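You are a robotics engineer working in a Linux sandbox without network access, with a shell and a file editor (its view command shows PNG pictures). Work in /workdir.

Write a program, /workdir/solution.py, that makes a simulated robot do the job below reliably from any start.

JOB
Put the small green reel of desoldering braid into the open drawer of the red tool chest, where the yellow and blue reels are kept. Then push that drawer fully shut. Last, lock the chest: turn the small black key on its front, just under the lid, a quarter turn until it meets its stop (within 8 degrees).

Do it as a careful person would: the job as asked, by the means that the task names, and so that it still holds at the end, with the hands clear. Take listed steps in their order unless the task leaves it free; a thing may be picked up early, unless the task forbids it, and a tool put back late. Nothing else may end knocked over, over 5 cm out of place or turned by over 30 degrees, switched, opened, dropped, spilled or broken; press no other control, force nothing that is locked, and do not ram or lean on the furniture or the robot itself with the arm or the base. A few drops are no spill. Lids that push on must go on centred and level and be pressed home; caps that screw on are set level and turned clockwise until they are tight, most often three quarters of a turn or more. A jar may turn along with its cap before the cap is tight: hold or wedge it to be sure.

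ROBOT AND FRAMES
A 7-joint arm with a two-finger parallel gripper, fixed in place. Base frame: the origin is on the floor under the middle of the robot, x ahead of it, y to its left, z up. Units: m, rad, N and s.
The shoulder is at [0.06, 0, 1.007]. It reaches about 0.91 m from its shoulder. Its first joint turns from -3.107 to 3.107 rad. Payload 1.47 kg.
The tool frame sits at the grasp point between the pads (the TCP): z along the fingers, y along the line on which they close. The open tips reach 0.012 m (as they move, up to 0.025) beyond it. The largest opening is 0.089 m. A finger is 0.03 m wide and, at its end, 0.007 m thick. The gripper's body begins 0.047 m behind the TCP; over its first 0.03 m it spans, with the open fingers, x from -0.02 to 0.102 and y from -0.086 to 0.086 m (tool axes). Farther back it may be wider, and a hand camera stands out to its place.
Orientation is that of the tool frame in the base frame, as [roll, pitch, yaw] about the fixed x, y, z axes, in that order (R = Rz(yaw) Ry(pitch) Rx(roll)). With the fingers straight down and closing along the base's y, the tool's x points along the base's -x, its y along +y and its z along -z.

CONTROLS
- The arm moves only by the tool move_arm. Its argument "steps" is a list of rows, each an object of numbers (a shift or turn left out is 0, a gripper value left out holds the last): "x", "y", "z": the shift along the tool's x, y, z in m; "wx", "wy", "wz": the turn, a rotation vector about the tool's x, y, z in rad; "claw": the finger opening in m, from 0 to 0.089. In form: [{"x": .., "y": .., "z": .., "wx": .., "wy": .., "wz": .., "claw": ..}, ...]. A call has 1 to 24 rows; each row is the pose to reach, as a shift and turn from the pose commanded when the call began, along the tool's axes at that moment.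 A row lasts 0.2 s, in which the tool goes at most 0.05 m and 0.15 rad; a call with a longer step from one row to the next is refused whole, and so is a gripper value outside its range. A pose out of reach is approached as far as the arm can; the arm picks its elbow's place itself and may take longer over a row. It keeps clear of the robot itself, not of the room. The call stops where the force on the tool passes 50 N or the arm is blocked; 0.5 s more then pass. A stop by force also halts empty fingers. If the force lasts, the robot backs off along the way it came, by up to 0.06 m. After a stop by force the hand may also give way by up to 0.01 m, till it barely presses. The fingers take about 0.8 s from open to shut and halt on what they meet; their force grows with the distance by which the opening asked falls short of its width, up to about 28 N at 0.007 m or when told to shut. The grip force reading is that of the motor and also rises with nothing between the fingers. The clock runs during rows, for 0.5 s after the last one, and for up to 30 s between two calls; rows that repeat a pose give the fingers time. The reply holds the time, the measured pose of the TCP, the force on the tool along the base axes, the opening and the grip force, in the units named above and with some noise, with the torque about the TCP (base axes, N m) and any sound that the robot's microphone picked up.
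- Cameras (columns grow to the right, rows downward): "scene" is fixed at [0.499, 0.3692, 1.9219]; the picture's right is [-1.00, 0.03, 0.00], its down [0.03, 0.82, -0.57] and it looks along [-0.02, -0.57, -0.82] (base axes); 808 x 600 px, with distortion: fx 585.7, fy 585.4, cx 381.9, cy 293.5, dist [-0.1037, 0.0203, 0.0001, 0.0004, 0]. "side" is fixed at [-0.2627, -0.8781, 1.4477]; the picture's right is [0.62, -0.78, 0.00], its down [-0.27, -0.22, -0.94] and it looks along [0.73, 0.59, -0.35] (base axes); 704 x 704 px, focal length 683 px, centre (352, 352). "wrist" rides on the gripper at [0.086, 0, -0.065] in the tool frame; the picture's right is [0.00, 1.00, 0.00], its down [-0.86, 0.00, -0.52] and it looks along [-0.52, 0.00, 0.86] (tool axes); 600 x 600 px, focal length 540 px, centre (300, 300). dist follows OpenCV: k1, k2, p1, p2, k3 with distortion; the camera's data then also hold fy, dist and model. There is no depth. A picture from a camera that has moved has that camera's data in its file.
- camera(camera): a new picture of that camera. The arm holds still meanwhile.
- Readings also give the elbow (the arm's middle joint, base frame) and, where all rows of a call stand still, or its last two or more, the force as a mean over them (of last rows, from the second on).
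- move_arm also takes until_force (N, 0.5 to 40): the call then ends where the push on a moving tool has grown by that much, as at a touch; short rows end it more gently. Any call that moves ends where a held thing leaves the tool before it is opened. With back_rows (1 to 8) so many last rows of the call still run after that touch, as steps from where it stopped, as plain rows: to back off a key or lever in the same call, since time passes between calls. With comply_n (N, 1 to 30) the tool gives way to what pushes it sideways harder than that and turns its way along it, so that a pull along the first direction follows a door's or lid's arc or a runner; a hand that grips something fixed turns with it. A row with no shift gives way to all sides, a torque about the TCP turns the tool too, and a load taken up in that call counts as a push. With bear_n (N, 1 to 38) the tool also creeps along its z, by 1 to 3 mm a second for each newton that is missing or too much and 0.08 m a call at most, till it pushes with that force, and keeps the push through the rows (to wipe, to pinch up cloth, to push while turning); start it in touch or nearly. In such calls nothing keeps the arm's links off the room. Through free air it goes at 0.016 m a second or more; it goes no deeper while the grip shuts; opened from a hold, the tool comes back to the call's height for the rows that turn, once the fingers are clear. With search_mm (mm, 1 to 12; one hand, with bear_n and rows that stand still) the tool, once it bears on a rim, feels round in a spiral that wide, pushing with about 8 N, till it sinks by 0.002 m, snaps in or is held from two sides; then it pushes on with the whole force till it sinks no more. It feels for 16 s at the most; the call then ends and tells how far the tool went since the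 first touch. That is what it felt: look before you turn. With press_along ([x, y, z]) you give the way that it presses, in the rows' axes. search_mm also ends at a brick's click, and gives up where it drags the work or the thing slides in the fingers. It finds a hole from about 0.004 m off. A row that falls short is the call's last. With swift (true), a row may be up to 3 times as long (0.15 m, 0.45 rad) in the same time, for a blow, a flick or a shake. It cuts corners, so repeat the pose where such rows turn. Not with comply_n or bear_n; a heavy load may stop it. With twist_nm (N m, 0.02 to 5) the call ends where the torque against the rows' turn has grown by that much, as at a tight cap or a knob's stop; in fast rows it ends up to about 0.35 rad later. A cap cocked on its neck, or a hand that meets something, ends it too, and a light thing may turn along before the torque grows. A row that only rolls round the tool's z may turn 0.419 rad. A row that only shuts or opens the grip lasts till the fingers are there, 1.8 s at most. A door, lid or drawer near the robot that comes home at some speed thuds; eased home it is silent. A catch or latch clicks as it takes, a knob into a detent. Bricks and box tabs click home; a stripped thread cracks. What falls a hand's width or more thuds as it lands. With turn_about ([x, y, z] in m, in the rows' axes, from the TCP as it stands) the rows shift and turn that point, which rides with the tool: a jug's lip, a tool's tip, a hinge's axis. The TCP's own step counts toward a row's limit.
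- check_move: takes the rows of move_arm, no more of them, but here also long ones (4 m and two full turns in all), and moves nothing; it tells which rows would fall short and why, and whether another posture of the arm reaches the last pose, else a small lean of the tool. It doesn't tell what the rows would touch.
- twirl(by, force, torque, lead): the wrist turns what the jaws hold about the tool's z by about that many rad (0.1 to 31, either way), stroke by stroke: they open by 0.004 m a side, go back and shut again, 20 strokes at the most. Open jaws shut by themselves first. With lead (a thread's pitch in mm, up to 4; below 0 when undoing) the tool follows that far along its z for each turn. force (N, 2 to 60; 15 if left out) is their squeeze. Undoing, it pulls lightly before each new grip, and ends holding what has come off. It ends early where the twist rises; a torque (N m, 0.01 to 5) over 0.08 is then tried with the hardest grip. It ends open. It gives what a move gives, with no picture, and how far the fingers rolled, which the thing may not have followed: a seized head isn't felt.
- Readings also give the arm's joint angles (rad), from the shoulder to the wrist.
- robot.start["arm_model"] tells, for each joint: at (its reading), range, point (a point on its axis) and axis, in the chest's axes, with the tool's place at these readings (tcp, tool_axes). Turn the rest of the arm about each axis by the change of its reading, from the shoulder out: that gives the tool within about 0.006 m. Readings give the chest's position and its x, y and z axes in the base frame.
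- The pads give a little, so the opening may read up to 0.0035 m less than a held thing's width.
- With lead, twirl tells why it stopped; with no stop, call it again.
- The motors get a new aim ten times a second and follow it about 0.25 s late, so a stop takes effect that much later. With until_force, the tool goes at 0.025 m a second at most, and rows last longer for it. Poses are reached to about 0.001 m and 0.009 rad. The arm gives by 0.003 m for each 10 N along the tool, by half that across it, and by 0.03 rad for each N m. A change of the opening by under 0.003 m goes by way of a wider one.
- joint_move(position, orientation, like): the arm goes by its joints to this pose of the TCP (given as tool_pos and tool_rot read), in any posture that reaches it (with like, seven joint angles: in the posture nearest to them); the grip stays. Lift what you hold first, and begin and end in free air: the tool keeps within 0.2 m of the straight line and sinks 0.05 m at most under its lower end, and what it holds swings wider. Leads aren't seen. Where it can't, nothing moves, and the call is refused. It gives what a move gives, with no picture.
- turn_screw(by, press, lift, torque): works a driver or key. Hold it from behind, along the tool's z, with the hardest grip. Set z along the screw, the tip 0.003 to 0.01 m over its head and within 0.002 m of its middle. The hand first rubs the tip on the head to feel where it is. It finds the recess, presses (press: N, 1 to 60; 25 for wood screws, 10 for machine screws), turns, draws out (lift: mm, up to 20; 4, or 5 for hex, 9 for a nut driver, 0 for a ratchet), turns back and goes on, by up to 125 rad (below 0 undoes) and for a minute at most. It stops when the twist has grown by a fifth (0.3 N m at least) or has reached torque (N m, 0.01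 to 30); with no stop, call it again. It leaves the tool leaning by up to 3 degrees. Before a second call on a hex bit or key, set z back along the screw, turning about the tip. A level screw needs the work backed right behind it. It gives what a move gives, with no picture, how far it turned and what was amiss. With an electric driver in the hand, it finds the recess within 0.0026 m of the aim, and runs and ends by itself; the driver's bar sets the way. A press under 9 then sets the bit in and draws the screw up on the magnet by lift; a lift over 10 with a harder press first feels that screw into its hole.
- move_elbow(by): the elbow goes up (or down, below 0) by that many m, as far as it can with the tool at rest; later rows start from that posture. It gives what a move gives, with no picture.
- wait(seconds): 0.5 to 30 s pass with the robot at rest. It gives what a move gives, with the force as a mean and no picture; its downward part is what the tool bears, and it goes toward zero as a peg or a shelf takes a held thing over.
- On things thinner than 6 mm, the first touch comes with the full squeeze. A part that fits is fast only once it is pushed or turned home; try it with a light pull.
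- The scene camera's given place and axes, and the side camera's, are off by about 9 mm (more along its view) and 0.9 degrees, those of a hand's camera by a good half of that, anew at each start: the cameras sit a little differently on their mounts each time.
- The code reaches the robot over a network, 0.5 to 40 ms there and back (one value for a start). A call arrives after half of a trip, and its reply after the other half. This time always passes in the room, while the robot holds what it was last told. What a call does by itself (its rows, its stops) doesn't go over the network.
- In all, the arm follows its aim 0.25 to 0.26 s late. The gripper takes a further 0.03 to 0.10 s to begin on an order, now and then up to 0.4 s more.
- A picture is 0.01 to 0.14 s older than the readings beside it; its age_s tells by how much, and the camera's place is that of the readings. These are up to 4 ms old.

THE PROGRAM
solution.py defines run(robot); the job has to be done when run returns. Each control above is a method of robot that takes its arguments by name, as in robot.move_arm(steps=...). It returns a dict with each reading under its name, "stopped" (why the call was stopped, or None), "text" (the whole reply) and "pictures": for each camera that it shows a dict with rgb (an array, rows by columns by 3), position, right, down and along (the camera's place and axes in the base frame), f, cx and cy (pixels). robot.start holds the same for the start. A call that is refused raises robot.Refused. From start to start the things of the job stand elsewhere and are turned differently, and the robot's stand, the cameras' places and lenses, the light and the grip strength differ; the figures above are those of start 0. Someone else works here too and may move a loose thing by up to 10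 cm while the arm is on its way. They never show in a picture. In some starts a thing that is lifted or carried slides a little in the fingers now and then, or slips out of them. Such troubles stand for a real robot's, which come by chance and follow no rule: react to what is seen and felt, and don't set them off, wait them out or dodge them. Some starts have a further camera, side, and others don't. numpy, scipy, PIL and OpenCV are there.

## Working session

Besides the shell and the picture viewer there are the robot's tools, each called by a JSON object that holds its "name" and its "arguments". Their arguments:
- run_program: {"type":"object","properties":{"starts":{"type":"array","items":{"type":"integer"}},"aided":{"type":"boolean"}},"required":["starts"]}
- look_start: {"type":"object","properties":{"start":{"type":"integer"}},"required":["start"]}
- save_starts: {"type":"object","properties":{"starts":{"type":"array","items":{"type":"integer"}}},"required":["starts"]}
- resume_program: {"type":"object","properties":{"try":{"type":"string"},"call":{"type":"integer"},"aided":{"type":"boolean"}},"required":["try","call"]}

Start 0 reads:
clock: 0.0
tool_pos: [0.3023, 0.1057, 1.3412]
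tool_rot: [3.142, 0.002, 3.141]
wrist_force: [0.0, 0.4, 0.1]
wrist_torque: [0.01, -0.02, 0.0]
grip_width: 0.089
grasp_force: 0.0
joint angles: [1.185, -0.29, -0.466, 1.087, -0.176, 2.306, -2.524]
elbow: [0.0689, -0.0441, 1.3032]
chest position: [-0.0001, -0.0001, 1.0071]
chest axes: [[1.0, 0.0, 0.0], [0.0, 1.0, 0.0], [0.0, 0.0, 1.0]]
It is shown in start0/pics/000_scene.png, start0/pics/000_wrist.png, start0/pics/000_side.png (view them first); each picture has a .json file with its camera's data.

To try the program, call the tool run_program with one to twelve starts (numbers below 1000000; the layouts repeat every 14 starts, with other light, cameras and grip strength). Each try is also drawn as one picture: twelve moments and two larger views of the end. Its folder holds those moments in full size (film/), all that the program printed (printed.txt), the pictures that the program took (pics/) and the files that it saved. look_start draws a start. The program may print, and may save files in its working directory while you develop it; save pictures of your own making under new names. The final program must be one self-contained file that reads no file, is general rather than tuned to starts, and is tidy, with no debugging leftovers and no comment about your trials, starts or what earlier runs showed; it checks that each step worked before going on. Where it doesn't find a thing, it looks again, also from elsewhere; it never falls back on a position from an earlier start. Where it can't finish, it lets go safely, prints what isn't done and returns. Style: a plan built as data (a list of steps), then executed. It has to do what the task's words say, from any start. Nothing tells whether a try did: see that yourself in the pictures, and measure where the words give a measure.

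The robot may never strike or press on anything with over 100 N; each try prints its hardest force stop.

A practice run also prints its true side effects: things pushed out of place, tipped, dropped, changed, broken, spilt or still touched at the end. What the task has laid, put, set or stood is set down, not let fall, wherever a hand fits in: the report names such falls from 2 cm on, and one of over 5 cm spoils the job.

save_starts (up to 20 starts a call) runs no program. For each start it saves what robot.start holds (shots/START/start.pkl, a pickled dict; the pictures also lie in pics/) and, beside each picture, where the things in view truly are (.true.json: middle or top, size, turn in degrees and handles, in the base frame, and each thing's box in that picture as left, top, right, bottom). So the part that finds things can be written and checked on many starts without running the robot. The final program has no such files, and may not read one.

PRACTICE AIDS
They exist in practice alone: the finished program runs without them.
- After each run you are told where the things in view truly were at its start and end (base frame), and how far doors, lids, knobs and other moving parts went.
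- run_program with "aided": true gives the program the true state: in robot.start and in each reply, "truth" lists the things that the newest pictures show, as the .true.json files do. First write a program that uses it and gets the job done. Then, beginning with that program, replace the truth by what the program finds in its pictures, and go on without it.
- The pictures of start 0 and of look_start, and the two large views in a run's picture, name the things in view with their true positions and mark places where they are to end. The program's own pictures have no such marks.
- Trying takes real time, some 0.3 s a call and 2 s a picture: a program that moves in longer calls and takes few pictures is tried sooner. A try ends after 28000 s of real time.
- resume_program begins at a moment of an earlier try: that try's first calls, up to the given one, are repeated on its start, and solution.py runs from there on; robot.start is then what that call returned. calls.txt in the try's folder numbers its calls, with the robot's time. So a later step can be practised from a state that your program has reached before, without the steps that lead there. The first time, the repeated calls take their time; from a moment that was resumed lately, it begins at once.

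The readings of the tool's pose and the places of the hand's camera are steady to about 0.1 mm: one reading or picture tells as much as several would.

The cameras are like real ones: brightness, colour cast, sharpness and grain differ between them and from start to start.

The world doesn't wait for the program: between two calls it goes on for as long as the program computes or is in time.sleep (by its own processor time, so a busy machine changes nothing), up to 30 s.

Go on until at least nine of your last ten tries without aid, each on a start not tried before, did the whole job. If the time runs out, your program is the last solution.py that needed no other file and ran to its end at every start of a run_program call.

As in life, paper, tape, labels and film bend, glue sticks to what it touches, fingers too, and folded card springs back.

```bash
cd /workdir; ls -laR . | head -50; for f in start0/pics/*.json; do echo $f; cat $f; echo; done; nproc; free -g; python3 -c "import cv2, scipy, numpy; print(cv2.__version__, scipy.__version__, numpy.__version__)"
```

```text
.:
total 16
drwxr-xr-x  4 agent agent 4096 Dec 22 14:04 .
drwxr-xr-x 22 root  root  4096 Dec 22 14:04 ..
drwxr-xr-x  2 agent agent 4096 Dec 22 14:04 pics
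drwxr-xr-x  3 agent agent 4096 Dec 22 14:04 start0

./pics:
total 8
drwxr-xr-x 2 agent agent 4096 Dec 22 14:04 .
drwxr-xr-x 4 agent agent 4096 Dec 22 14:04 ..

./start0:
total 12
drwxr-xr-x 3 agent agent 4096 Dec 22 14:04 .
drwxr-xr-x 4 agent agent 4096 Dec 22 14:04 ..
drwxr-xr-x 2 agent agent 4096 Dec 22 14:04 pics

./start0/pics:
total 1512
drwxr-xr-x 2 agent agent   4096 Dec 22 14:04 .
drwxr-xr-x 3 agent agent   4096 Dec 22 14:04 ..
-rw-r--r-- 1 agent agent    275 Jan  1  1970 000_scene.json
-rw-r--r-- 1 agent agent 559784 Jan  1  1970 000_scene.png
-rw-r--r-- 1 agent agent    198 Jan  1  1970 000_side.json
-rw-r--r-- 1 agent agent 615441 Jan  1  1970 000_side.png
-rw-r--r-- 1 agent agent    194 Jan  1  1970 000_wrist.json
-rw-r--r-- 1 agent agent 346255 Jan  1  1970 000_wrist.png
start0/pics/000_scene.json
{"position": [0.499, 0.3692, 1.9219], "right": [-0.9995, 0.0324, 0.0], "down": [0.0266, 0.8197, -0.5722], "along": [-0.0186, -0.5719, -0.8201], "f": 585.7, "cx": 381.9, "cy": 293.5, "fy": 585.4, "dist": [-0.1037, 0.0203, 0.0001, 0.0004, 0], "model": "radial", "age_s": 0.036}
start0/pics/000_side.json
{"position": [-0.2627, -0.8781, 1.4477], "right": [0.6246, -0.781, 0.0], "down": [-0.2713, -0.217, -0.9377], "along": [0.7323, 0.5857, -0.3474], "f": 683.4, "cx": 352.0, "cy": 352.0, "age_s": 0.019}
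start0/pics/000_wrist.json
{"position": [0.2168, 0.1062, 1.405], "right": [-0.0013, 1.0, 0.0008], "down": [0.8548, 0.0007, 0.5191], "along": [0.5191, 0.0014, -0.8548], "f": 539.5, "cx": 300.0, "cy": 300.0, "age_s": 0.041}
2
               total        used        free      shared  buff/cache   available
Mem:               3           0           3           0           0           3
Swap:              0           0           0
4.12.0 1.16.1 2.3.5
```

View /workdir/start0/pics/000_scene.png

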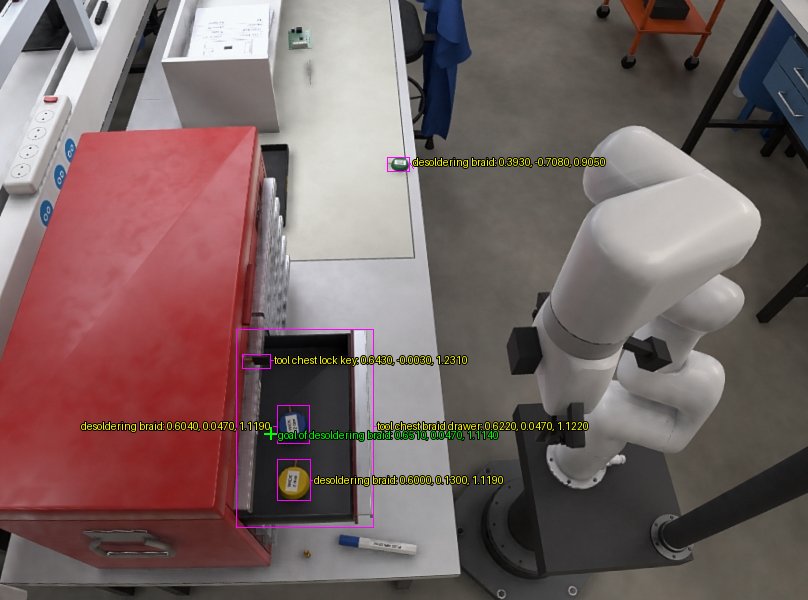

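View /workdir/start0/pics/000_wrist.png

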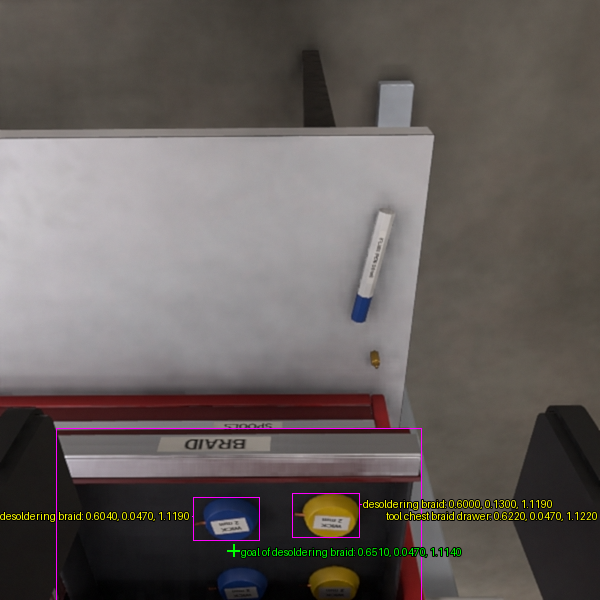

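View /workdir/start0/pics/000_side.png

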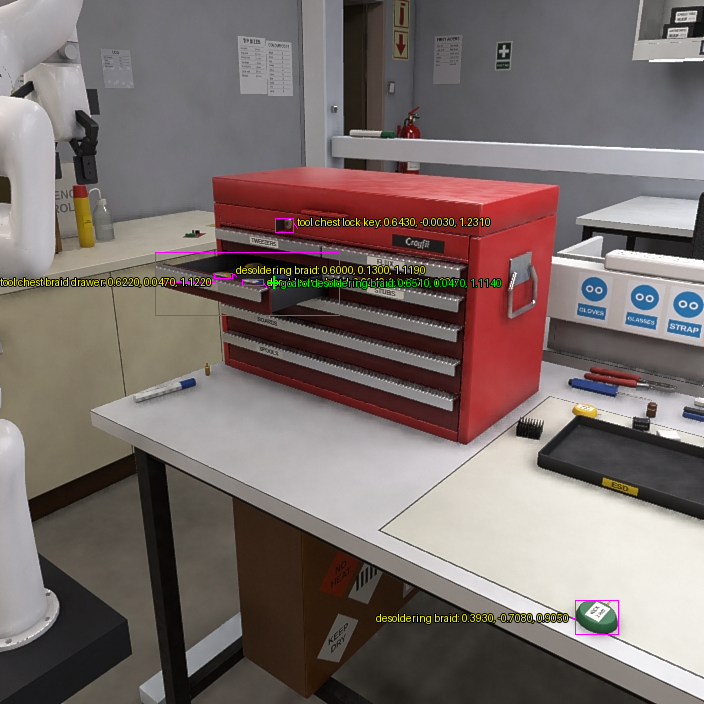

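{"name": "save_starts", "arguments": {"starts": [0,1,2,3,4,5,6,7,8,9,10,11,12,13,14,15,16,17,18,19]}}

```text
shots/0: start.pkl, pics/000_scene.true.json, pics/000_wrist.true.json, pics/000_side.true.json
shots/1: start.pkl, pics/000_scene.true.json, pics/000_wrist.true.json, pics/000_side.true.json
shots/2: start.pkl, pics/000_scene.true.json, pics/000_wrist.true.json, pics/000_side.true.json
shots/3: start.pkl, pics/000_scene.true.json, pics/000_wrist.true.json, pics/000_side.true.json
shots/4: start.pkl, pics/000_scene.true.json, pics/000_wrist.true.json, pics/000_side.true.json
shots/5: start.pkl, pics/000_scene.true.json, pics/000_wrist.true.json, pics/000_side.true.json
shots/6: start.pkl, pics/000_scene.true.json, pics/000_wrist.true.json, pics/000_side.true.json
shots/7: start.pkl, pics/000_scene.true.json, pics/000_wrist.true.json, pics/000_side.true.json
shots/8: start.pkl, pics/000_scene.true.json, pics/000_wrist.true.json, pics/000_side.true.json
shots/9: start.pkl, pics/000_scene.true.json, pics/000_wrist.true.json, pics/000_side.true.json
shots/10: start.pkl, pics/000_scene.true.json, pics/000_wrist.true.json, pics/000_side.true.json
shots/11: start.pkl, pics/000_scene.true.json, pics/000_wrist.true.json, pics/000_side.true.json
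shots/12: start.pkl, pics/000_scene.true.json, pics/000_wrist.true.json, pics/000_side.true.json
shots/13: start.pkl, pics/000_scene.true.json, pics/000_wrist.true.json, pics/000_side.true.json
shots/14: start.pkl, pics/000_scene.true.json, pics/000_wrist.true.json, pics/000_side.true.json
shots/15: start.pkl, pics/000_scene.true.json, pics/000_wrist.true.json, pics/000_side.true.json
shots/16: start.pkl, pics/000_scene.true.json, pics/000_wrist.true.json, pics/000_side.true.json
shots/17: start.pkl, pics/000_scene.true.json, pics/000_wrist.true.json, pics/000_side.true.json
shots/18: start.pkl, pics/000_scene.true.json, pics/000_wrist.true.json, pics/000_side.true.json
shots/19: start.pkl, pics/000_scene.true.json, pics/000_wrist.true.json, pics/000_side.true.json
```

```bash
cd /workdir; ls shots/0 shots/0/pics; for f in shots/0/pics/*.true.json; do echo $f; cat $f; echo; done; python3 -c "
import pickle
d=pickle.load(open('shots/0/start.pkl','rb'))
for k,v in d.items():
    if k=='pictures':
        for c,p in v.items(): print(c,{a:(b if a!='rgb' else b.shape) for a,b in p.items()})
    else: print(k,v)
"
```

```text
shots/0:
pics
start.pkl

shots/0/pics:
000_scene.json
000_scene.png
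000_scene.true.json
000_side.json
000_side.png
000_side.true.json
000_wrist.json
000_wrist.png
000_wrist.true.json
shots/0/pics/000_scene.true.json
{"time_s": 0.0, "things": [{"name": "desoldering braid", "centre": [0.393, -0.708, 0.905], "size": [0.046, 0.046, 0.011], "yaw": -6.0, "tilt": 0, "foot_top_z": [0.9, 0.911], "box": [387, 157, 409, 171]}, {"name": "inside of the tool chest braid drawer", "top": [0.651, 0.047, 1.114], "size": [0.261, 0.249], "yaw": -90.0}, {"name": "tool chest braid drawer", "centre": [0.622, 0.047, 1.122], "handles": [[0.494, 0.047, 1.144]], "moves": "slides", "axis": [-1.0, 0.0, 0.0], "now": 0.15, "shut_open": [0.0, 0.212], "box": [236, 329, 373, 527]}, {"name": "tool chest lock key", "centre": [0.643, -0.003, 1.231], "handles": [[0.635, -0.003, 1.231]], "moves": "turns", "axis": [1.0, 0.0, 0.0], "pivot": [0.66, -0.003, 1.231], "now": 0.0, "shut_open": [0.0, 90.0], "box": [242, 354, 270, 368]}, {"name": "desoldering braid", "centre": [0.6, 0.13, 1.119], "size": [0.046, 0.046, 0.011], "yaw": -96.0, "tilt": 0, "foot_top_z": [1.114, 1.125], "box": [277, 459, 310, 500]}, {"name": "desoldering braid", "centre": [0.604, 0.047, 1.119], "size": [0.046, 0.046, 0.011], "yaw": -80.0, "tilt": 0, "foot_top_z": [1.114, 1.125], "box": [277, 405, 309, 443]}]}
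shots/0/pics/000_side.true.json
{"time_s": 0.0, "things": [{"name": "desoldering braid", "centre": [0.393, -0.708, 0.905], "size": [0.046, 0.046, 0.011], "yaw": -6.0, "tilt": 0, "foot_top_z": [0.9, 0.911], "box": [575, 600, 618, 634]}, {"name": "inside of the tool chest braid drawer", "top": [0.651, 0.047, 1.114], "size": [0.261, 0.249], "yaw": -90.0}, {"name": "tool chest braid drawer", "centre": [0.622, 0.047, 1.122], "handles": [[0.494, 0.047, 1.144]], "moves": "slides", "axis": [-1.0, 0.0, 0.0], "now": 0.15, "shut_open": [0.0, 0.212], "box": [155, 252, 339, 315]}, {"name": "tool chest lock key", "centre": [0.643, -0.003, 1.231], "handles": [[0.635, -0.003, 1.231]], "moves": "turns", "axis": [1.0, 0.0, 0.0], "pivot": [0.66, -0.003, 1.231], "now": 0.0, "shut_open": [0.0, 90.0], "box": [275, 218, 293, 232]}, {"name": "desoldering braid", "centre": [0.6, 0.13, 1.119], "size": [0.046, 0.046, 0.011], "yaw": -96.0, "tilt": 0, "foot_top_z": [1.114, 1.125], "box": [214, 273, 232, 278]}, {"name": "desoldering braid", "centre": [0.604, 0.047, 1.119], "size": [0.046, 0.046, 0.011], "yaw": -80.0, "tilt": 0, "foot_top_z": [1.114, 1.125], "box": [242, 279, 263, 285]}]}
shots/0/pics/000_wrist.true.json
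{"time_s": 0.0, "things": [{"name": "desoldering braid", "centre": [0.393, -0.708, 0.905], "size": [0.046, 0.046, 0.011], "yaw": -6.0, "tilt": 0, "foot_top_z": [0.9, 0.911]}, {"name": "inside of the tool chest braid drawer", "top": [0.651, 0.047, 1.114], "size": [0.261, 0.249], "yaw": -90.0}, {"name": "tool chest braid drawer", "centre": [0.622, 0.047, 1.122], "handles": [[0.494, 0.047, 1.144]], "moves": "slides", "axis": [-1.0, 0.0, 0.0], "now": 0.15, "shut_open": [0.0, 0.212], "box": [56, 428, 421, 600]}, {"name": "tool chest lock key", "centre": [0.643, -0.003, 1.231], "handles": [[0.635, -0.003, 1.231]], "moves": "turns", "axis": [1.0, 0.0, 0.0], "pivot": [0.66, -0.003, 1.231], "now": 0.0, "shut_open": [0.0, 90.0]}, {"name": "desoldering braid", "centre": [0.6, 0.13, 1.119], "size": [0.046, 0.046, 0.011], "yaw": -96.0, "tilt": 0, "foot_top_z": [1.114, 1.125], "box": [292, 493, 359, 537]}, {"name": "desoldering braid", "centre": [0.604, 0.047, 1.119], "size": [0.046, 0.046, 0.011], "yaw": -80.0, "tilt": 0, "foot_top_z": [1.114, 1.125], "box": [193, 497, 259, 540]}]}
stopped None
text clock: 0.0
tool_pos: [0.3023, 0.1057, 1.3412]
tool_rot: [3.142, 0.002, 3.141]
wrist_force: [0.0, 0.4, 0.1]
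wrist_torque: [0.01, -0.02, 0.0]
grip_width: 0.089
grasp_force: 0.0
joint angles: [1.185, -0.29, -0.466, 1.087, -0.176, 2.306, -2.524]
elbow: [0.0689, -0.0441, 1.3032]
chest position: [-0.0001, -0.0001, 1.0071]
chest axes: [[1.0, 0.0, 0.0], [0.0, 1.0, 0.0], [0.0, 0.0, 1.0]]
clock 0.0
tool_pos [0.3023, 0.1057, 1.3412]
tool_rot [3.142, 0.002, 3.141]
wrist_force [0.0, 0.4, 0.1]
wrist_torque [0.01, -0.02, 0.0]
grip_width 0.089
grasp_force 0.0
joint angles [1.185, -0.29, -0.466, 1.087, -0.176, 2.306, -2.524]
elbow [0.0689, -0.0441, 1.3032]
chest position [-0.0001, -0.0001, 1.0071]
chest axes [[1.0, 0.0, 0.0], [0.0, 1.0, 0.0], [0.0, 0.0, 1.0]]
scene {'position': array([0.499 , 0.3692, 1.9219]), 'right': array([-0.9995,  0.0324,  0.    ]), 'down': array([ 0.0266,  0.8197, -0.5722]), 'along': array([-0.0186, -0.5719, -0.8201]), 'f': 585.7, 'cx': 381.9, 'cy': 293.5, 'fy': 585.4, 'dist': array([-1.037e-01,  2.030e-02,  1.000e-04,  4.000e-04,  0.000e+00]), 'model': 'radial', 'age_s': 0.036, 'rgb': (600, 808, 3)}
wrist {'position': array([0.2168, 0.1062, 1.405 ]), 'right': array([-1.3e-03,  1.0e+00,  8.0e-04]), 'down': array([8.548e-01, 7.000e-04, 5.191e-01]), 'along': array([ 0.5191,  0.0014, -0.8548]), 'f': 539.5, 'cx': 300.0, 'cy': 300.0, 'age_s': 0.041, 'rgb': (600, 600, 3)}
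side {'position': array([-0.2627, -0.8781,  1.4477]), 'right': array([ 0.6246, -0.781 ,  0.    ]), 'down': array([-0.2713, -0.217 , -0.9377]), 'along': array([ 0.7323,  0.5857, -0.3474]), 'f': 683.4, 'cx': 352.0, 'cy': 352.0, 'age_s': 0.019, 'rgb': (704, 704, 3)}
arm_model {'at': [1.18543, -0.29042, -0.46548, 1.08821, -0.17593, 2.30558, -2.52375], 'range': [[-3.05433, 3.05433], [-2.02458, 2.05949], [-3.05433, 3.05433], [-0.05236, 3.15905], [-3.05433, 3.05433], [-1.65806, 3.10669], [-3.05433, 3.05433]], 'point': [[0.06, 0.0, 0.0], [0.06, 0.0, 0.0], [0.0285, -0.0778, 0.2807], [0.0672, -0.045, 0.2942], [0.24, 0.0617, 0.5807], [0.24, 0.0617, 0.5807], [0.3021, 0.1057, 0.4838]], 'axis': [[0.0, 0.0, 1.0], [-0.9266, 0.376, 0.0], [-0.1077, -0.2654, 0.9581], [-0.6663, 0.7345, 0.1286], [0.6036, 0.4301, 0.6713], [-0.5795, 0.815, -0.0011], [0.0017, -0.0002, -1.0]], 'slides': [False, False, False, False, False, False, False], 'tcp': [0.3023, 0.1057, 0.334], 'tool_axes': [[-1.0, -0.0002, -0.0017], [-0.0002, 1.0, -0.0002], [0.0017, -0.0002, -1.0]]}
```

```bash
cd /workdir; cat > /tmp/summ.py <<'E'
import pickle, json, sys, numpy as np
for s in map(int,sys.argv[1:]):
    d=pickle.load(open(f'shots/{s}/start.pkl','rb'))
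    print('== start',s,'tool',d['tool_pos'],d['tool_rot'],'shoulder',d['chest position'],'q',d['joint angles'],[c for c in ('scene','side','wrist') if c in d])
    print('   scene',d['scene']['position'],d['scene']['along'],d['scene']['rgb'].shape, d['scene']['f'], '| wrist',d['wrist']['rgb'].shape,d['wrist']['f'], d['wrist'].get('dist'))
    t=json.load(open(f'shots/{s}/pics/000_scene.true.json'))
    for th in t['things']:
        print('    ',{k:v for k,v in th.items() if k not in('box','tilt','moves','foot_top_z')})
E
python3 /tmp/summ.py $(seq 0 19)
```

```text
== start 0 tool [0.3023, 0.1057, 1.3412] [3.142, 0.002, 3.141] shoulder [-0.0001, -0.0001, 1.0071] q [1.185, -0.29, -0.466, 1.087, -0.176, 2.306, -2.524] []Traceback (most recent call last):
  File "/tmp/summ.py", line 5, in <module>
    print('   scene',d['scene']['position'],d['scene']['along'],d['scene']['rgb'].shape, d['scene']['f'], '| wrist',d['wrist']['rgb'].shape,d['wrist']['f'], d['wrist'].get('dist'))
                     ~^^^^^^^^^
KeyError: 'scene'
```

```bash
cd /workdir; mkdir -p v; cat > /tmp/mont.py <<'E'
import sys, cv2, numpy as np
def mont(files,out,cols,w):
    ims=[]
    for f in files:
        im=cv2.imread(f)
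        if im is None: im=np.zeros((100,100,3),np.uint8)
        h=int(im.shape[0]*w/im.shape[1]); im=cv2.resize(im,(w,h),interpolation=cv2.INTER_AREA)
        cv2.putText(im,f[-34:],(3,14),0,0.45,(0,255,255),1)
        ims.append(im)
    H=max(i.shape[0] for i in ims)
    ims=[np.pad(i,((0,H-i.shape[0]),(0,0),(0,0))) for i in ims]
    while len(ims)%cols: ims.append(np.zeros_like(ims[0]))
    cv2.imwrite(out,np.vstack([np.hstack(ims[i:i+cols]) for i in range(0,len(ims),cols)]))
if __name__=='__main__':
    mont(sys.argv[4:],sys.argv[1],int(sys.argv[2]),int(sys.argv[3]))
E
cp /tmp/mont.py mont.py
python3 mont.py v/a.png 3 620 $(for i in 1 2 3 4 5 6; do echo shots/$i/pics/000_scene.png; done)
python3 mont.py v/b.png 3 620 $(for i in 7 8 9 10 11 12 13 14 15; do echo shots/$i/pics/000_scene.png; done)
python3 mont.py v/c.png 5 380 $(for i in `seq 0 14`; do echo shots/$i/pics/000_wrist.png; done)
```

```text
(no output)
```

```bash
cd /workdir; sed -i "s/d\['scene'\]/d['pictures']['scene']/g; s/d\['wrist'\]/d['pictures']['wrist']/g; s/if c in d\]/if c in d['pictures']]/" /tmp/summ.py; python3 /tmp/summ.py $(seq 0 19) | sed "s/'size': \[0.046, 0.046, 0.011\], //; s/desoldering //; s/tool chest //; s/'name': //"
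```

```text
== start 0 tool [0.3023, 0.1057, 1.3412] [3.142, 0.002, 3.141] shoulder [-0.0001, -0.0001, 1.0071] q [1.185, -0.29, -0.466, 1.087, -0.176, 2.306, -2.524] ['scene', 'side', 'wrist']
   scene [0.499  0.3692 1.9219] [-0.0186 -0.5719 -0.8201] (600, 808, 3) 585.7 | wrist (600, 600, 3) 539.5 None
     {'braid', 'centre': [0.393, -0.708, 0.905], 'yaw': -6.0}
     {'inside of the braid drawer', 'top': [0.651, 0.047, 1.114], 'size': [0.261, 0.249], 'yaw': -90.0}
     {'braid drawer', 'centre': [0.622, 0.047, 1.122], 'handles': [[0.494, 0.047, 1.144]], 'axis': [-1.0, 0.0, 0.0], 'now': 0.15, 'shut_open': [0.0, 0.212]}
     {'lock key', 'centre': [0.643, -0.003, 1.231], 'handles': [[0.635, -0.003, 1.231]], 'axis': [1.0, 0.0, 0.0], 'pivot': [0.66, -0.003, 1.231], 'now': 0.0, 'shut_open': [0.0, 90.0]}
     {'braid', 'centre': [0.6, 0.13, 1.119], 'yaw': -96.0}
     {'braid', 'centre': [0.604, 0.047, 1.119], 'yaw': -80.0}
== start 1 tool [0.3223, 0.2222, 1.3406] [-3.142, 0.0, 3.141] shoulder [0.0001, 0.0001, 1.007] q [0.585, 0.068, 0.136, 0.747, -0.012, 2.328, -2.429] ['scene', 'side', 'wrist']
   scene [0.6335 0.5244 1.7966] [-0.2148 -0.679  -0.702 ] (600, 808, 3) 687.3 | wrist (600, 600, 3) 539.5 None
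     {'braid', 'centre': [0.474, -0.674, 0.905], 'yaw': -8.0}
     {'inside of the braid drawer', 'top': [0.701, 0.047, 1.114], 'size': [0.261, 0.249], 'yaw': -90.0}
     {'braid drawer', 'centre': [0.672, 0.047, 1.122], 'handles': [[0.544, 0.047, 1.144]], 'axis': [-1.0, 0.0, 0.0], 'now': 0.15, 'shut_open': [0.0, 0.212]}
     {'lock key', 'centre': [0.693, -0.003, 1.231], 'handles': [[0.685, -0.003, 1.231]], 'axis': [1.0, 0.0, 0.0], 'pivot': [0.71, -0.003, 1.231], 'now': 0.0, 'shut_open': [0.0, 90.0]}
     {'braid', 'centre': [0.65, 0.13, 1.119], 'yaw': -96.0}
     {'braid', 'centre': [0.654, 0.047, 1.119], 'yaw': -80.0}
== start 2 tool [0.3105, 0.0782, 1.341] [3.141, 0.002, -3.142] shoulder [-0.0001, -0.0001, 1.0069] q [1.513, -0.382, -0.639, 1.077, -0.319, 2.349, -2.461] ['scene', 'side', 'wrist']
   scene [-0.1526  0.4653  1.7095] [ 0.7262 -0.2809 -0.6274] (600, 808, 3) 747.4 | wrist (600, 600, 3) 539.5 None
     {'braid', 'centre': [0.677, 0.025, 0.905], 'yaw': -27.0}
     {'inside of the braid drawer', 'top': [0.462, 0.458, 1.114], 'size': [0.261, 0.249], 'yaw': -45.0}
     {'braid drawer', 'centre': [0.441, 0.438, 1.122], 'handles': [[0.351, 0.348, 1.144]], 'axis': [-0.71, -0.71, 0.0], 'now': 0.15, 'shut_open': [0.0, 0.212]}
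     {'lock key', 'centre': [0.492, 0.417, 1.231], 'handles': [[0.486, 0.412, 1.231]], 'axis': [0.71, 0.71, 0.0], 'pivot': [0.504, 0.429, 1.231], 'now': 0.0, 'shut_open': [0.0, 90.0]}
     {'braid', 'centre': [0.429, 0.425, 1.119], 'yaw': -35.0}
== start 3 tool [0.2964, -0.1219, 1.3409] [3.142, 0.0, 3.141] shoulder [-0.0001, 0.0, 1.007] q [-0.681, -0.237, 0.133, 1.087, 0.042, 2.29, 2.616] ['scene', 'side', 'wrist']
   scene [-1.0315 -0.7702  2.1979] [ 0.7496  0.1947 -0.6327] (600, 808, 3) 764.7 | wrist (600, 600, 3) 539.5 None
     {'braid', 'centre': [-0.001, -0.752, 0.905], 'yaw': -60.0}
     {'inside of the braid drawer', 'top': [0.529, -0.462, 1.114], 'size': [0.261, 0.249], 'yaw': -135.0}
     {'braid drawer', 'centre': [0.509, -0.441, 1.122], 'handles': [[0.418, -0.351, 1.144]], 'axis': [-0.71, 0.71, 0.0], 'now': 0.15, 'shut_open': [0.0, 0.212]}
     {'lock key', 'centre': [0.488, -0.492, 1.231], 'handles': [[0.482, -0.486, 1.231]], 'axis': [0.71, -0.71, 0.0], 'pivot': [0.5, -0.504, 1.231], 'now': 0.0, 'shut_open': [0.0, 90.0]}
     {'braid', 'centre': [0.552, -0.368, 1.119], 'yaw': -141.0}
     {'braid', 'centre': [0.496, -0.429, 1.119], 'yaw': -125.0}
== start 4 tool [0.3145, 0.0609, 1.341] [-3.141, 0.0, -3.142] shoulder [-0.0, 0.0, 1.0069] q [1.525, -0.407, -0.656, 1.073, -0.351, 2.365, -2.487] ['scene', 'side', 'wrist']
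   scene [-0.0038  0.6907  1.7936] [ 0.5016 -0.4887 -0.7138] (600, 808, 3) 646.7 | wrist (600, 600, 3) 539.5 None
     {'braid', 'centre': [0.808, -0.198, 0.905], 'yaw': 75.0}
     {'inside of the braid drawer', 'top': [0.462, 0.529, 1.114], 'size': [0.261, 0.249], 'yaw': -45.0}
     {'braid drawer', 'centre': [0.441, 0.509, 1.122], 'handles': [[0.351, 0.418, 1.144]], 'axis': [-0.71, -0.71, 0.0], 'now': 0.15, 'shut_open': [0.0, 0.212]}
     {'lock key', 'centre': [0.492, 0.488, 1.231], 'handles': [[0.486, 0.482, 1.231]], 'axis': [0.71, 0.71, 0.0], 'pivot': [0.504, 0.5, 1.231], 'now': 0.0, 'shut_open': [0.0, 90.0]}
== start 5 tool [0.0935, -0.3063, 1.3404] [-3.142, 0.0, 3.141] shoulder [-0.0001, 0.0002, 1.007] q [-1.388, -0.093, -0.063, 0.944, -0.009, 2.288, 1.686] ['scene', 'side', 'wrist']
   scene [-0.2105 -1.0542  1.7434] [ 0.4639  0.582  -0.6678] (600, 808, 3) 502.3 | wrist (600, 600, 3) 539.5 None
     {'braid', 'centre': [0.089, -0.809, 0.905], 'yaw': -156.0}
     {'inside of the braid drawer', 'top': [0.564, -0.497, 1.114], 'size': [0.261, 0.249], 'yaw': -135.0}
     {'braid drawer', 'centre': [0.544, -0.477, 1.122], 'handles': [[0.454, -0.386, 1.144]], 'axis': [-0.71, 0.71, 0.0], 'now': 0.15, 'shut_open': [0.0, 0.212]}
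     {'lock key', 'centre': [0.523, -0.527, 1.231], 'handles': [[0.518, -0.522, 1.231]], 'axis': [0.71, -0.71, 0.0], 'pivot': [0.535, -0.539, 1.231], 'now': 0.0, 'shut_open': [0.0, 90.0]}
== start 6 tool [0.2269, -0.226, 1.3408] [3.141, 0.0, -3.141] shoulder [-0.0, -0.0, 1.0069] q [-0.878, -0.187, -0.04, 1.044, -0.01, 2.285, 2.217] ['scene', 'side', 'wrist']
   scene [0.7099 0.0087 1.6954] [-0.5558 -0.5448 -0.6279] (600, 808, 3) 705.9 | wrist (600, 600, 3) 539.5 None
     {'braid', 'centre': [0.034, -0.728, 0.905], 'yaw': 125.0}
     {'inside of the braid drawer', 'top': [0.494, -0.497, 1.114], 'size': [0.261, 0.249], 'yaw': -135.0}
     {'braid drawer', 'centre': [0.473, -0.477, 1.122], 'handles': [[0.383, -0.386, 1.144]], 'axis': [-0.71, 0.71, 0.0], 'now': 0.15, 'shut_open': [0.0, 0.212]}
     {'lock key', 'centre': [0.453, -0.527, 1.231], 'handles': [[0.447, -0.522, 1.231]], 'axis': [0.71, -0.71, 0.0], 'pivot': [0.465, -0.539, 1.231], 'now': 0.0, 'shut_open': [0.0, 90.0]}
     {'braid', 'centre': [0.461, -0.464, 1.119], 'yaw': -125.0}
     {'braid', 'centre': [0.516, -0.404, 1.119], 'yaw': -141.0}
== start 7 tool [0.3562, 0.1628, 1.3405] [-3.142, 0.0, 3.14] shoulder [-0.0001, -0.0001, 1.007] q [0.358, 0.037, 0.157, 0.787, -0.007, 2.318, -2.632] ['scene', 'side', 'wrist']
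   scene [ 0.6069 -0.7626  1.7816] [-0.1394  0.6894 -0.7108] (600, 808, 3) 519.9 | wrist (600, 600, 3) 539.5 None
     {'braid', 'centre': [0.512, -0.417, 0.905], 'yaw': -130.0}
     {'inside of the braid drawer', 'top': [0.751, 0.097, 1.114], 'size': [0.261, 0.249], 'yaw': -90.0}
     {'braid drawer', 'centre': [0.722, 0.097, 1.122], 'handles': [[0.594, 0.097, 1.144]], 'axis': [-1.0, 0.0, 0.0], 'now': 0.15, 'shut_open': [0.0, 0.212]}
     {'lock key', 'centre': [0.743, 0.047, 1.231], 'handles': [[0.735, 0.047, 1.231]], 'axis': [1.0, 0.0, 0.0], 'pivot': [0.76, 0.047, 1.231], 'now': 0.0, 'shut_open': [0.0, 90.0]}
     {'braid', 'centre': [0.701, 0.179, 1.119], 'yaw': -96.0}
     {'braid', 'centre': [0.704, 0.097, 1.119], 'yaw': -80.0}
== start 8 tool [0.2644, -0.1811, 1.341] [3.141, 0.0, -3.142] shoulder [0.0001, -0.0002, 1.0071] q [-0.407, -0.22, -0.215, 1.066, -0.061, 2.29, 2.485] ['scene', 'side', 'wrist']
   scene [-0.2348 -1.0413  1.7868] [ 0.4417  0.5559 -0.7042] (600, 808, 3) 495.4 | wrist (600, 600, 3) 539.5 None
     {'braid', 'centre': [-0.01, -0.791, 0.905], 'yaw': -139.0}
     {'inside of the braid drawer', 'top': [0.564, -0.497, 1.114], 'size': [0.261, 0.249], 'yaw': -135.0}
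     {'braid drawer', 'centre': [0.544, -0.477, 1.122], 'handles': [[0.454, -0.386, 1.144]], 'axis': [-0.71, 0.71, 0.0], 'now': 0.15, 'shut_open': [0.0, 0.212]}
     {'lock key', 'centre': [0.523, -0.527, 1.231], 'handles': [[0.518, -0.522, 1.231]], 'axis': [0.71, -0.71, 0.0], 'pivot': [0.535, -0.539, 1.231], 'now': 0.0, 'shut_open': [0.0, 90.0]}
     {'braid', 'centre': [0.531, -0.464, 1.119], 'yaw': -125.0}
== start 9 tool [0.2547, -0.1944, 1.3411] [-3.141, 0.0, -3.142] shoulder [-0.0002, 0.0, 1.007] q [-0.757, -0.206, -0.019, 1.063, -0.003, 2.286, 2.361] ['scene', 'side', 'wrist']
   scene [-0.138  -0.9627  1.8175] [ 0.3835  0.5328 -0.7544] (600, 808, 3) 536.9 | wrist (600, 600, 3) 539.5 None
     {'braid', 'centre': [0.02, -0.682, 0.905], 'yaw': 100.0}
     {'inside of the braid drawer', 'top': [0.529, -0.532, 1.114], 'size': [0.261, 0.249], 'yaw': -135.0}
     {'braid drawer', 'centre': [0.509, -0.512, 1.122], 'handles': [[0.418, -0.422, 1.144]], 'axis': [-0.71, 0.71, 0.0], 'now': 0.15, 'shut_open': [0.0, 0.212]}
     {'lock key', 'centre': [0.488, -0.563, 1.231], 'handles': [[0.482, -0.557, 1.231]], 'axis': [0.71, -0.71, 0.0], 'pivot': [0.5, -0.575, 1.231], 'now': 0.0, 'shut_open': [0.0, 90.0]}
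     {'braid', 'centre': [0.552, -0.439, 1.119], 'yaw': -141.0}
     {'braid', 'centre': [0.496, -0.5, 1.119], 'yaw': -125.0}
== start 10 tool [0.3373, 0.1724, 1.3409] [3.142, 0.0, 3.142] shoulder [0.0, -0.0001, 1.007] q [0.382, -0.016, 0.169, 0.852, 0.003, 2.304, -2.588] ['scene', 'side', 'wrist']
   scene [-0.0801 -0.5908  1.847 ] [ 0.5471  0.3946 -0.7382] (600, 808, 3) 556.5 | wrist (600, 600, 3) 539.5 None
     {'braid', 'centre': [0.436, -0.619, 0.905], 'yaw': -95.0}
     {'inside of the braid drawer', 'top': [0.65, -0.003, 1.114], 'size': [0.261, 0.249], 'yaw': -90.0}
     {'braid drawer', 'centre': [0.622, -0.003, 1.122], 'handles': [[0.494, -0.003, 1.144]], 'axis': [-1.0, 0.0, 0.0], 'now': 0.15, 'shut_open': [0.0, 0.212]}
     {'lock key', 'centre': [0.643, -0.053, 1.231], 'handles': [[0.635, -0.053, 1.231]], 'axis': [1.0, 0.0, 0.0], 'pivot': [0.66, -0.053, 1.231], 'now': 0.0, 'shut_open': [0.0, 90.0]}
     {'braid', 'centre': [0.601, 0.079, 1.119], 'yaw': -96.0}
     {'braid', 'centre': [0.604, -0.003, 1.119], 'yaw': -80.0}
     {'braid', 'centre': [0.699, 0.084, 1.119], 'yaw': -91.0}
== start 11 tool [0.1881, 0.2594, 1.3409] [-3.141, 0.0, -3.141] shoulder [0.0001, -0.0001, 1.0071] q [1.126, -0.159, -0.01, 1.016, -0.002, 2.285, -2.028] ['scene', 'side', 'wrist']
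   scene [ 0.897  -0.48    1.7814] [-0.4055  0.5894 -0.6987] (600, 808, 3) 491.0 | wrist (600, 600, 3) 539.5 None
     {'braid', 'centre': [0.776, -0.157, 0.905], 'yaw': 22.0}
     {'inside of the braid drawer', 'top': [0.532, 0.458, 1.114], 'size': [0.261, 0.249], 'yaw': -45.0}
     {'braid drawer', 'centre': [0.512, 0.438, 1.122], 'handles': [[0.422, 0.348, 1.144]], 'axis': [-0.71, -0.71, 0.0], 'now': 0.15, 'shut_open': [0.0, 0.212]}
     {'lock key', 'centre': [0.563, 0.417, 1.231], 'handles': [[0.557, 0.412, 1.231]], 'axis': [0.71, 0.71, 0.0], 'pivot': [0.575, 0.429, 1.231], 'now': 0.0, 'shut_open': [0.0, 90.0]}
     {'braid', 'centre': [0.439, 0.481, 1.119], 'yaw': -51.0}
     {'braid', 'centre': [0.5, 0.425, 1.119], 'yaw': -35.0}
== start 12 tool [0.3134, 0.0663, 1.3411] [-3.142, 0.002, 3.141] shoulder [0.0, 0.0, 1.007] q [1.508, -0.396, -0.648, 1.077, -0.335, 2.356, -2.485] ['scene', 'side', 'wrist']
   scene [0.0035 0.5349 1.8057] [ 0.4889 -0.4595 -0.7415] (600, 808, 3) 677.7 | wrist (600, 600, 3) 539.5 None
     {'braid', 'centre': [0.733, -0.245, 0.905], 'yaw': -55.0}
     {'inside of the braid drawer', 'top': [0.462, 0.388, 1.114], 'size': [0.261, 0.249], 'yaw': -45.0}
     {'braid drawer', 'centre': [0.441, 0.367, 1.122], 'handles': [[0.351, 0.277, 1.144]], 'axis': [-0.71, -0.71, 0.0], 'now': 0.15, 'shut_open': [0.0, 0.212]}
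     {'lock key', 'centre': [0.492, 0.347, 1.231], 'handles': [[0.486, 0.341, 1.231]], 'axis': [0.71, 0.71, 0.0], 'pivot': [0.504, 0.359, 1.231], 'now': 0.0, 'shut_open': [0.0, 90.0]}
     {'braid', 'centre': [0.429, 0.355, 1.119], 'yaw': -35.0}
     {'braid', 'centre': [0.368, 0.41, 1.119], 'yaw': -51.0}
== start 13 tool [0.3195, 0.0254, 1.3409] [3.142, 0.0, 3.142] shoulder [0.0001, -0.0001, 1.0069] q [1.644, -0.49, -0.682, 1.058, -0.468, 2.423, -2.484] ['scene', 'side', 'wrist']
   scene [ 0.424  -1.2878  1.8049] [ 0.0149  0.8441 -0.536 ] (600, 808, 3) 687.9 | wrist (600, 600, 3) 539.5 None
     {'braid', 'centre': [0.563, -0.527, 0.905], 'yaw': -145.0}
     {'inside of the braid drawer', 'top': [0.651, 0.047, 1.114], 'size': [0.261, 0.249], 'yaw': -90.0}
     {'braid drawer', 'centre': [0.622, 0.047, 1.122], 'handles': [[0.494, 0.047, 1.144]], 'axis': [-1.0, 0.0, 0.0], 'now': 0.15, 'shut_open': [0.0, 0.212]}
     {'lock key', 'centre': [0.643, -0.003, 1.231], 'handles': [[0.635, -0.003, 1.231]], 'axis': [1.0, 0.0, 0.0], 'pivot': [0.66, -0.003, 1.231], 'now': 0.0, 'shut_open': [0.0, 90.0]}
     {'braid', 'centre': [0.604, 0.047, 1.119], 'yaw': -80.0}
     {'braid', 'centre': [0.601, 0.129, 1.119], 'yaw': -96.0}
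     {'braid', 'centre': [0.699, 0.05, 1.119], 'yaw': -84.0}
== start 14 tool [0.3171, 0.0462, 1.341] [3.142, 0.0, 3.142] shoulder [-0.0001, 0.0001, 1.007] q [1.515, -0.421, -0.663, 1.072, -0.372, 2.374, -2.519] ['scene', 'side', 'wrist']
   scene [ 0.2475 -0.9281  1.8875] [ 0.1191  0.6313 -0.7664] (600, 808, 3) 472.9 | wrist (600, 600, 3) 539.5 None
     {'braid', 'centre': [0.393, -0.708, 0.905], 'yaw': -6.0}
     {'inside of the braid drawer', 'top': [0.651, 0.047, 1.114], 'size': [0.261, 0.249], 'yaw': -90.0}
     {'braid drawer', 'centre': [0.622, 0.047, 1.122], 'handles': [[0.494, 0.047, 1.144]], 'axis': [-1.0, 0.0, 0.0], 'now': 0.15, 'shut_open': [0.0, 0.212]}
     {'lock key', 'centre': [0.643, -0.003, 1.231], 'handles': [[0.635, -0.003, 1.231]], 'axis': [1.0, 0.0, 0.0], 'pivot': [0.66, -0.003, 1.231], 'now': 0.0, 'shut_open': [0.0, 90.0]}
     {'braid', 'centre': [0.604, 0.047, 1.119], 'yaw': -80.0}
     {'braid', 'centre': [0.601, 0.129, 1.119], 'yaw': -96.0}
     {'braid', 'centre': [0.699, 0.05, 1.119], 'yaw': -84.0}
== start 15 tool [0.2951, -0.1246, 1.3408] [-3.141, 0.0, 3.141] shoulder [-0.0002, 0.0001, 1.0071] q [-0.651, -0.237, 0.106, 1.089, 0.033, 2.288, 2.616] ['scene', 'side', 'wrist']
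   scene [-0.0239 -0.6797  1.8588] [ 0.5208  0.4301 -0.7374] (600, 808, 3) 523.7 | wrist (600, 600, 3) 539.5 None
     {'braid', 'centre': [0.474, -0.674, 0.905], 'yaw': -8.0}
     {'inside of the braid drawer', 'top': [0.701, 0.047, 1.114], 'size': [0.261, 0.249], 'yaw': -90.0}
     {'braid drawer', 'centre': [0.672, 0.047, 1.122], 'handles': [[0.544, 0.047, 1.144]], 'axis': [-1.0, 0.0, 0.0], 'now': 0.15, 'shut_open': [0.0, 0.212]}
     {'lock key', 'centre': [0.693, -0.003, 1.231], 'handles': [[0.685, -0.003, 1.231]], 'axis': [1.0, 0.0, 0.0], 'pivot': [0.71, -0.003, 1.231], 'now': 0.0, 'shut_open': [0.0, 90.0]}
== start 16 tool [0.158, 0.2784, 1.3406] [3.141, 0.0, -3.141] shoulder [-0.0001, 0.0001, 1.0068] q [1.302, -0.14, -0.054, 0.997, -0.009, 2.285, -1.899] ['scene', 'side', 'wrist']
   scene [ 0.62   -0.3803  1.7746] [-0.2549  0.6603 -0.7064] (600, 808, 3) 543.6 | wrist (600, 600, 3) 539.5 None
     {'braid', 'centre': [0.677, 0.025, 0.905], 'yaw': -27.0}
     {'inside of the braid drawer', 'top': [0.462, 0.458, 1.114], 'size': [0.261, 0.249], 'yaw': -45.0}
     {'braid drawer', 'centre': [0.441, 0.438, 1.122], 'handles': [[0.351, 0.348, 1.144]], 'axis': [-0.71, -0.71, 0.0], 'now': 0.15, 'shut_open': [0.0, 0.212]}
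     {'lock key', 'centre': [0.492, 0.417, 1.231], 'handles': [[0.486, 0.412, 1.231]], 'axis': [0.71, 0.71, 0.0], 'pivot': [0.504, 0.429, 1.231], 'now': 0.0, 'shut_open': [0.0, 90.0]}
     {'braid', 'centre': [0.368, 0.481, 1.119], 'yaw': -51.0}
     {'braid', 'centre': [0.429, 0.425, 1.119], 'yaw': -35.0}
     {'braid', 'centre': [0.434, 0.554, 1.119], 'yaw': -46.0}
== start 17 tool [-0.0362, -0.3182, 1.3408] [-3.141, 0.0, -3.141] shoulder [-0.0002, 0.0, 1.0068] q [-1.831, 0.01, -0.035, 0.82, 0.0, 2.309, 1.276] ['scene', 'side', 'wrist']
   scene [0.5958 0.0846 1.7792] [-0.381  -0.5814 -0.7189] (600, 808, 3) 744.2 | wrist (600, 600, 3) 539.5 None
     {'braid', 'centre': [-0.001, -0.752, 0.905], 'yaw': -60.0}
     {'inside of the braid drawer', 'top': [0.529, -0.462, 1.114], 'size': [0.261, 0.249], 'yaw': -135.0}
     {'braid drawer', 'centre': [0.509, -0.441, 1.122], 'handles': [[0.418, -0.351, 1.144]], 'axis': [-0.71, 0.71, 0.0], 'now': 0.15, 'shut_open': [0.0, 0.212]}
     {'lock key', 'centre': [0.488, -0.492, 1.231], 'handles': [[0.482, -0.486, 1.231]], 'axis': [0.71, -0.71, 0.0], 'pivot': [0.5, -0.504, 1.231], 'now': 0.0, 'shut_open': [0.0, 90.0]}
== start 18 tool [0.3313, 0.166, 1.3408] [3.142, 0.0, -3.14] shoulder [0.0, 0.0001, 1.0069] q [0.635, -0.052, -0.079, 0.897, -0.005, 2.297, -2.59] ['scene', 'side', 'wrist']
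   scene [ 0.8777 -0.4729  1.8705] [-0.3743  0.543  -0.7517] (600, 808, 3) 470.7 | wrist (600, 600, 3) 539.5 None
     {'braid', 'centre': [0.808, -0.198, 0.905], 'yaw': 75.0}
     {'inside of the braid drawer', 'top': [0.462, 0.529, 1.114], 'size': [0.261, 0.249], 'yaw': -45.0}
     {'braid drawer', 'centre': [0.441, 0.509, 1.122], 'handles': [[0.351, 0.418, 1.144]], 'axis': [-0.71, -0.71, 0.0], 'now': 0.15, 'shut_open': [0.0, 0.212]}
     {'lock key', 'centre': [0.492, 0.488, 1.231], 'handles': [[0.486, 0.482, 1.231]], 'axis': [0.71, 0.71, 0.0], 'pivot': [0.504, 0.5, 1.231], 'now': 0.0, 'shut_open': [0.0, 90.0]}
     {'braid', 'centre': [0.429, 0.496, 1.119], 'yaw': -35.0}
     {'braid', 'centre': [0.368, 0.552, 1.119], 'yaw': -51.0}
== start 19 tool [0.1166, -0.2985, 1.3409] [-3.142, 0.0, 3.142] shoulder [0.0001, 0.0, 1.0072] q [-1.093, -0.112, -0.236, 0.962, -0.035, 2.288, 1.791] ['scene', 'side', 'wrist']
   scene [-0.1844 -0.9965  1.8115] [ 0.4412  0.5218 -0.7301] (600, 808, 3) 505.6 | wrist (600, 600, 3) 539.5 None
     {'braid', 'centre': [0.089, -0.809, 0.905], 'yaw': -156.0}
     {'inside of the braid drawer', 'top': [0.564, -0.497, 1.114], 'size': [0.261, 0.249], 'yaw': -135.0}
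     {'braid drawer', 'centre': [0.544, -0.477, 1.122], 'handles': [[0.454, -0.386, 1.144]], 'axis': [-0.71, 0.71, 0.0], 'now': 0.15, 'shut_open': [0.0, 0.212]}
     {'lock key', 'centre': [0.523, -0.527, 1.231], 'handles': [[0.518, -0.522, 1.231]], 'axis': [0.71, -0.71, 0.0], 'pivot': [0.535, -0.539, 1.231], 'now': 0.0, 'shut_open': [0.0, 90.0]}
```

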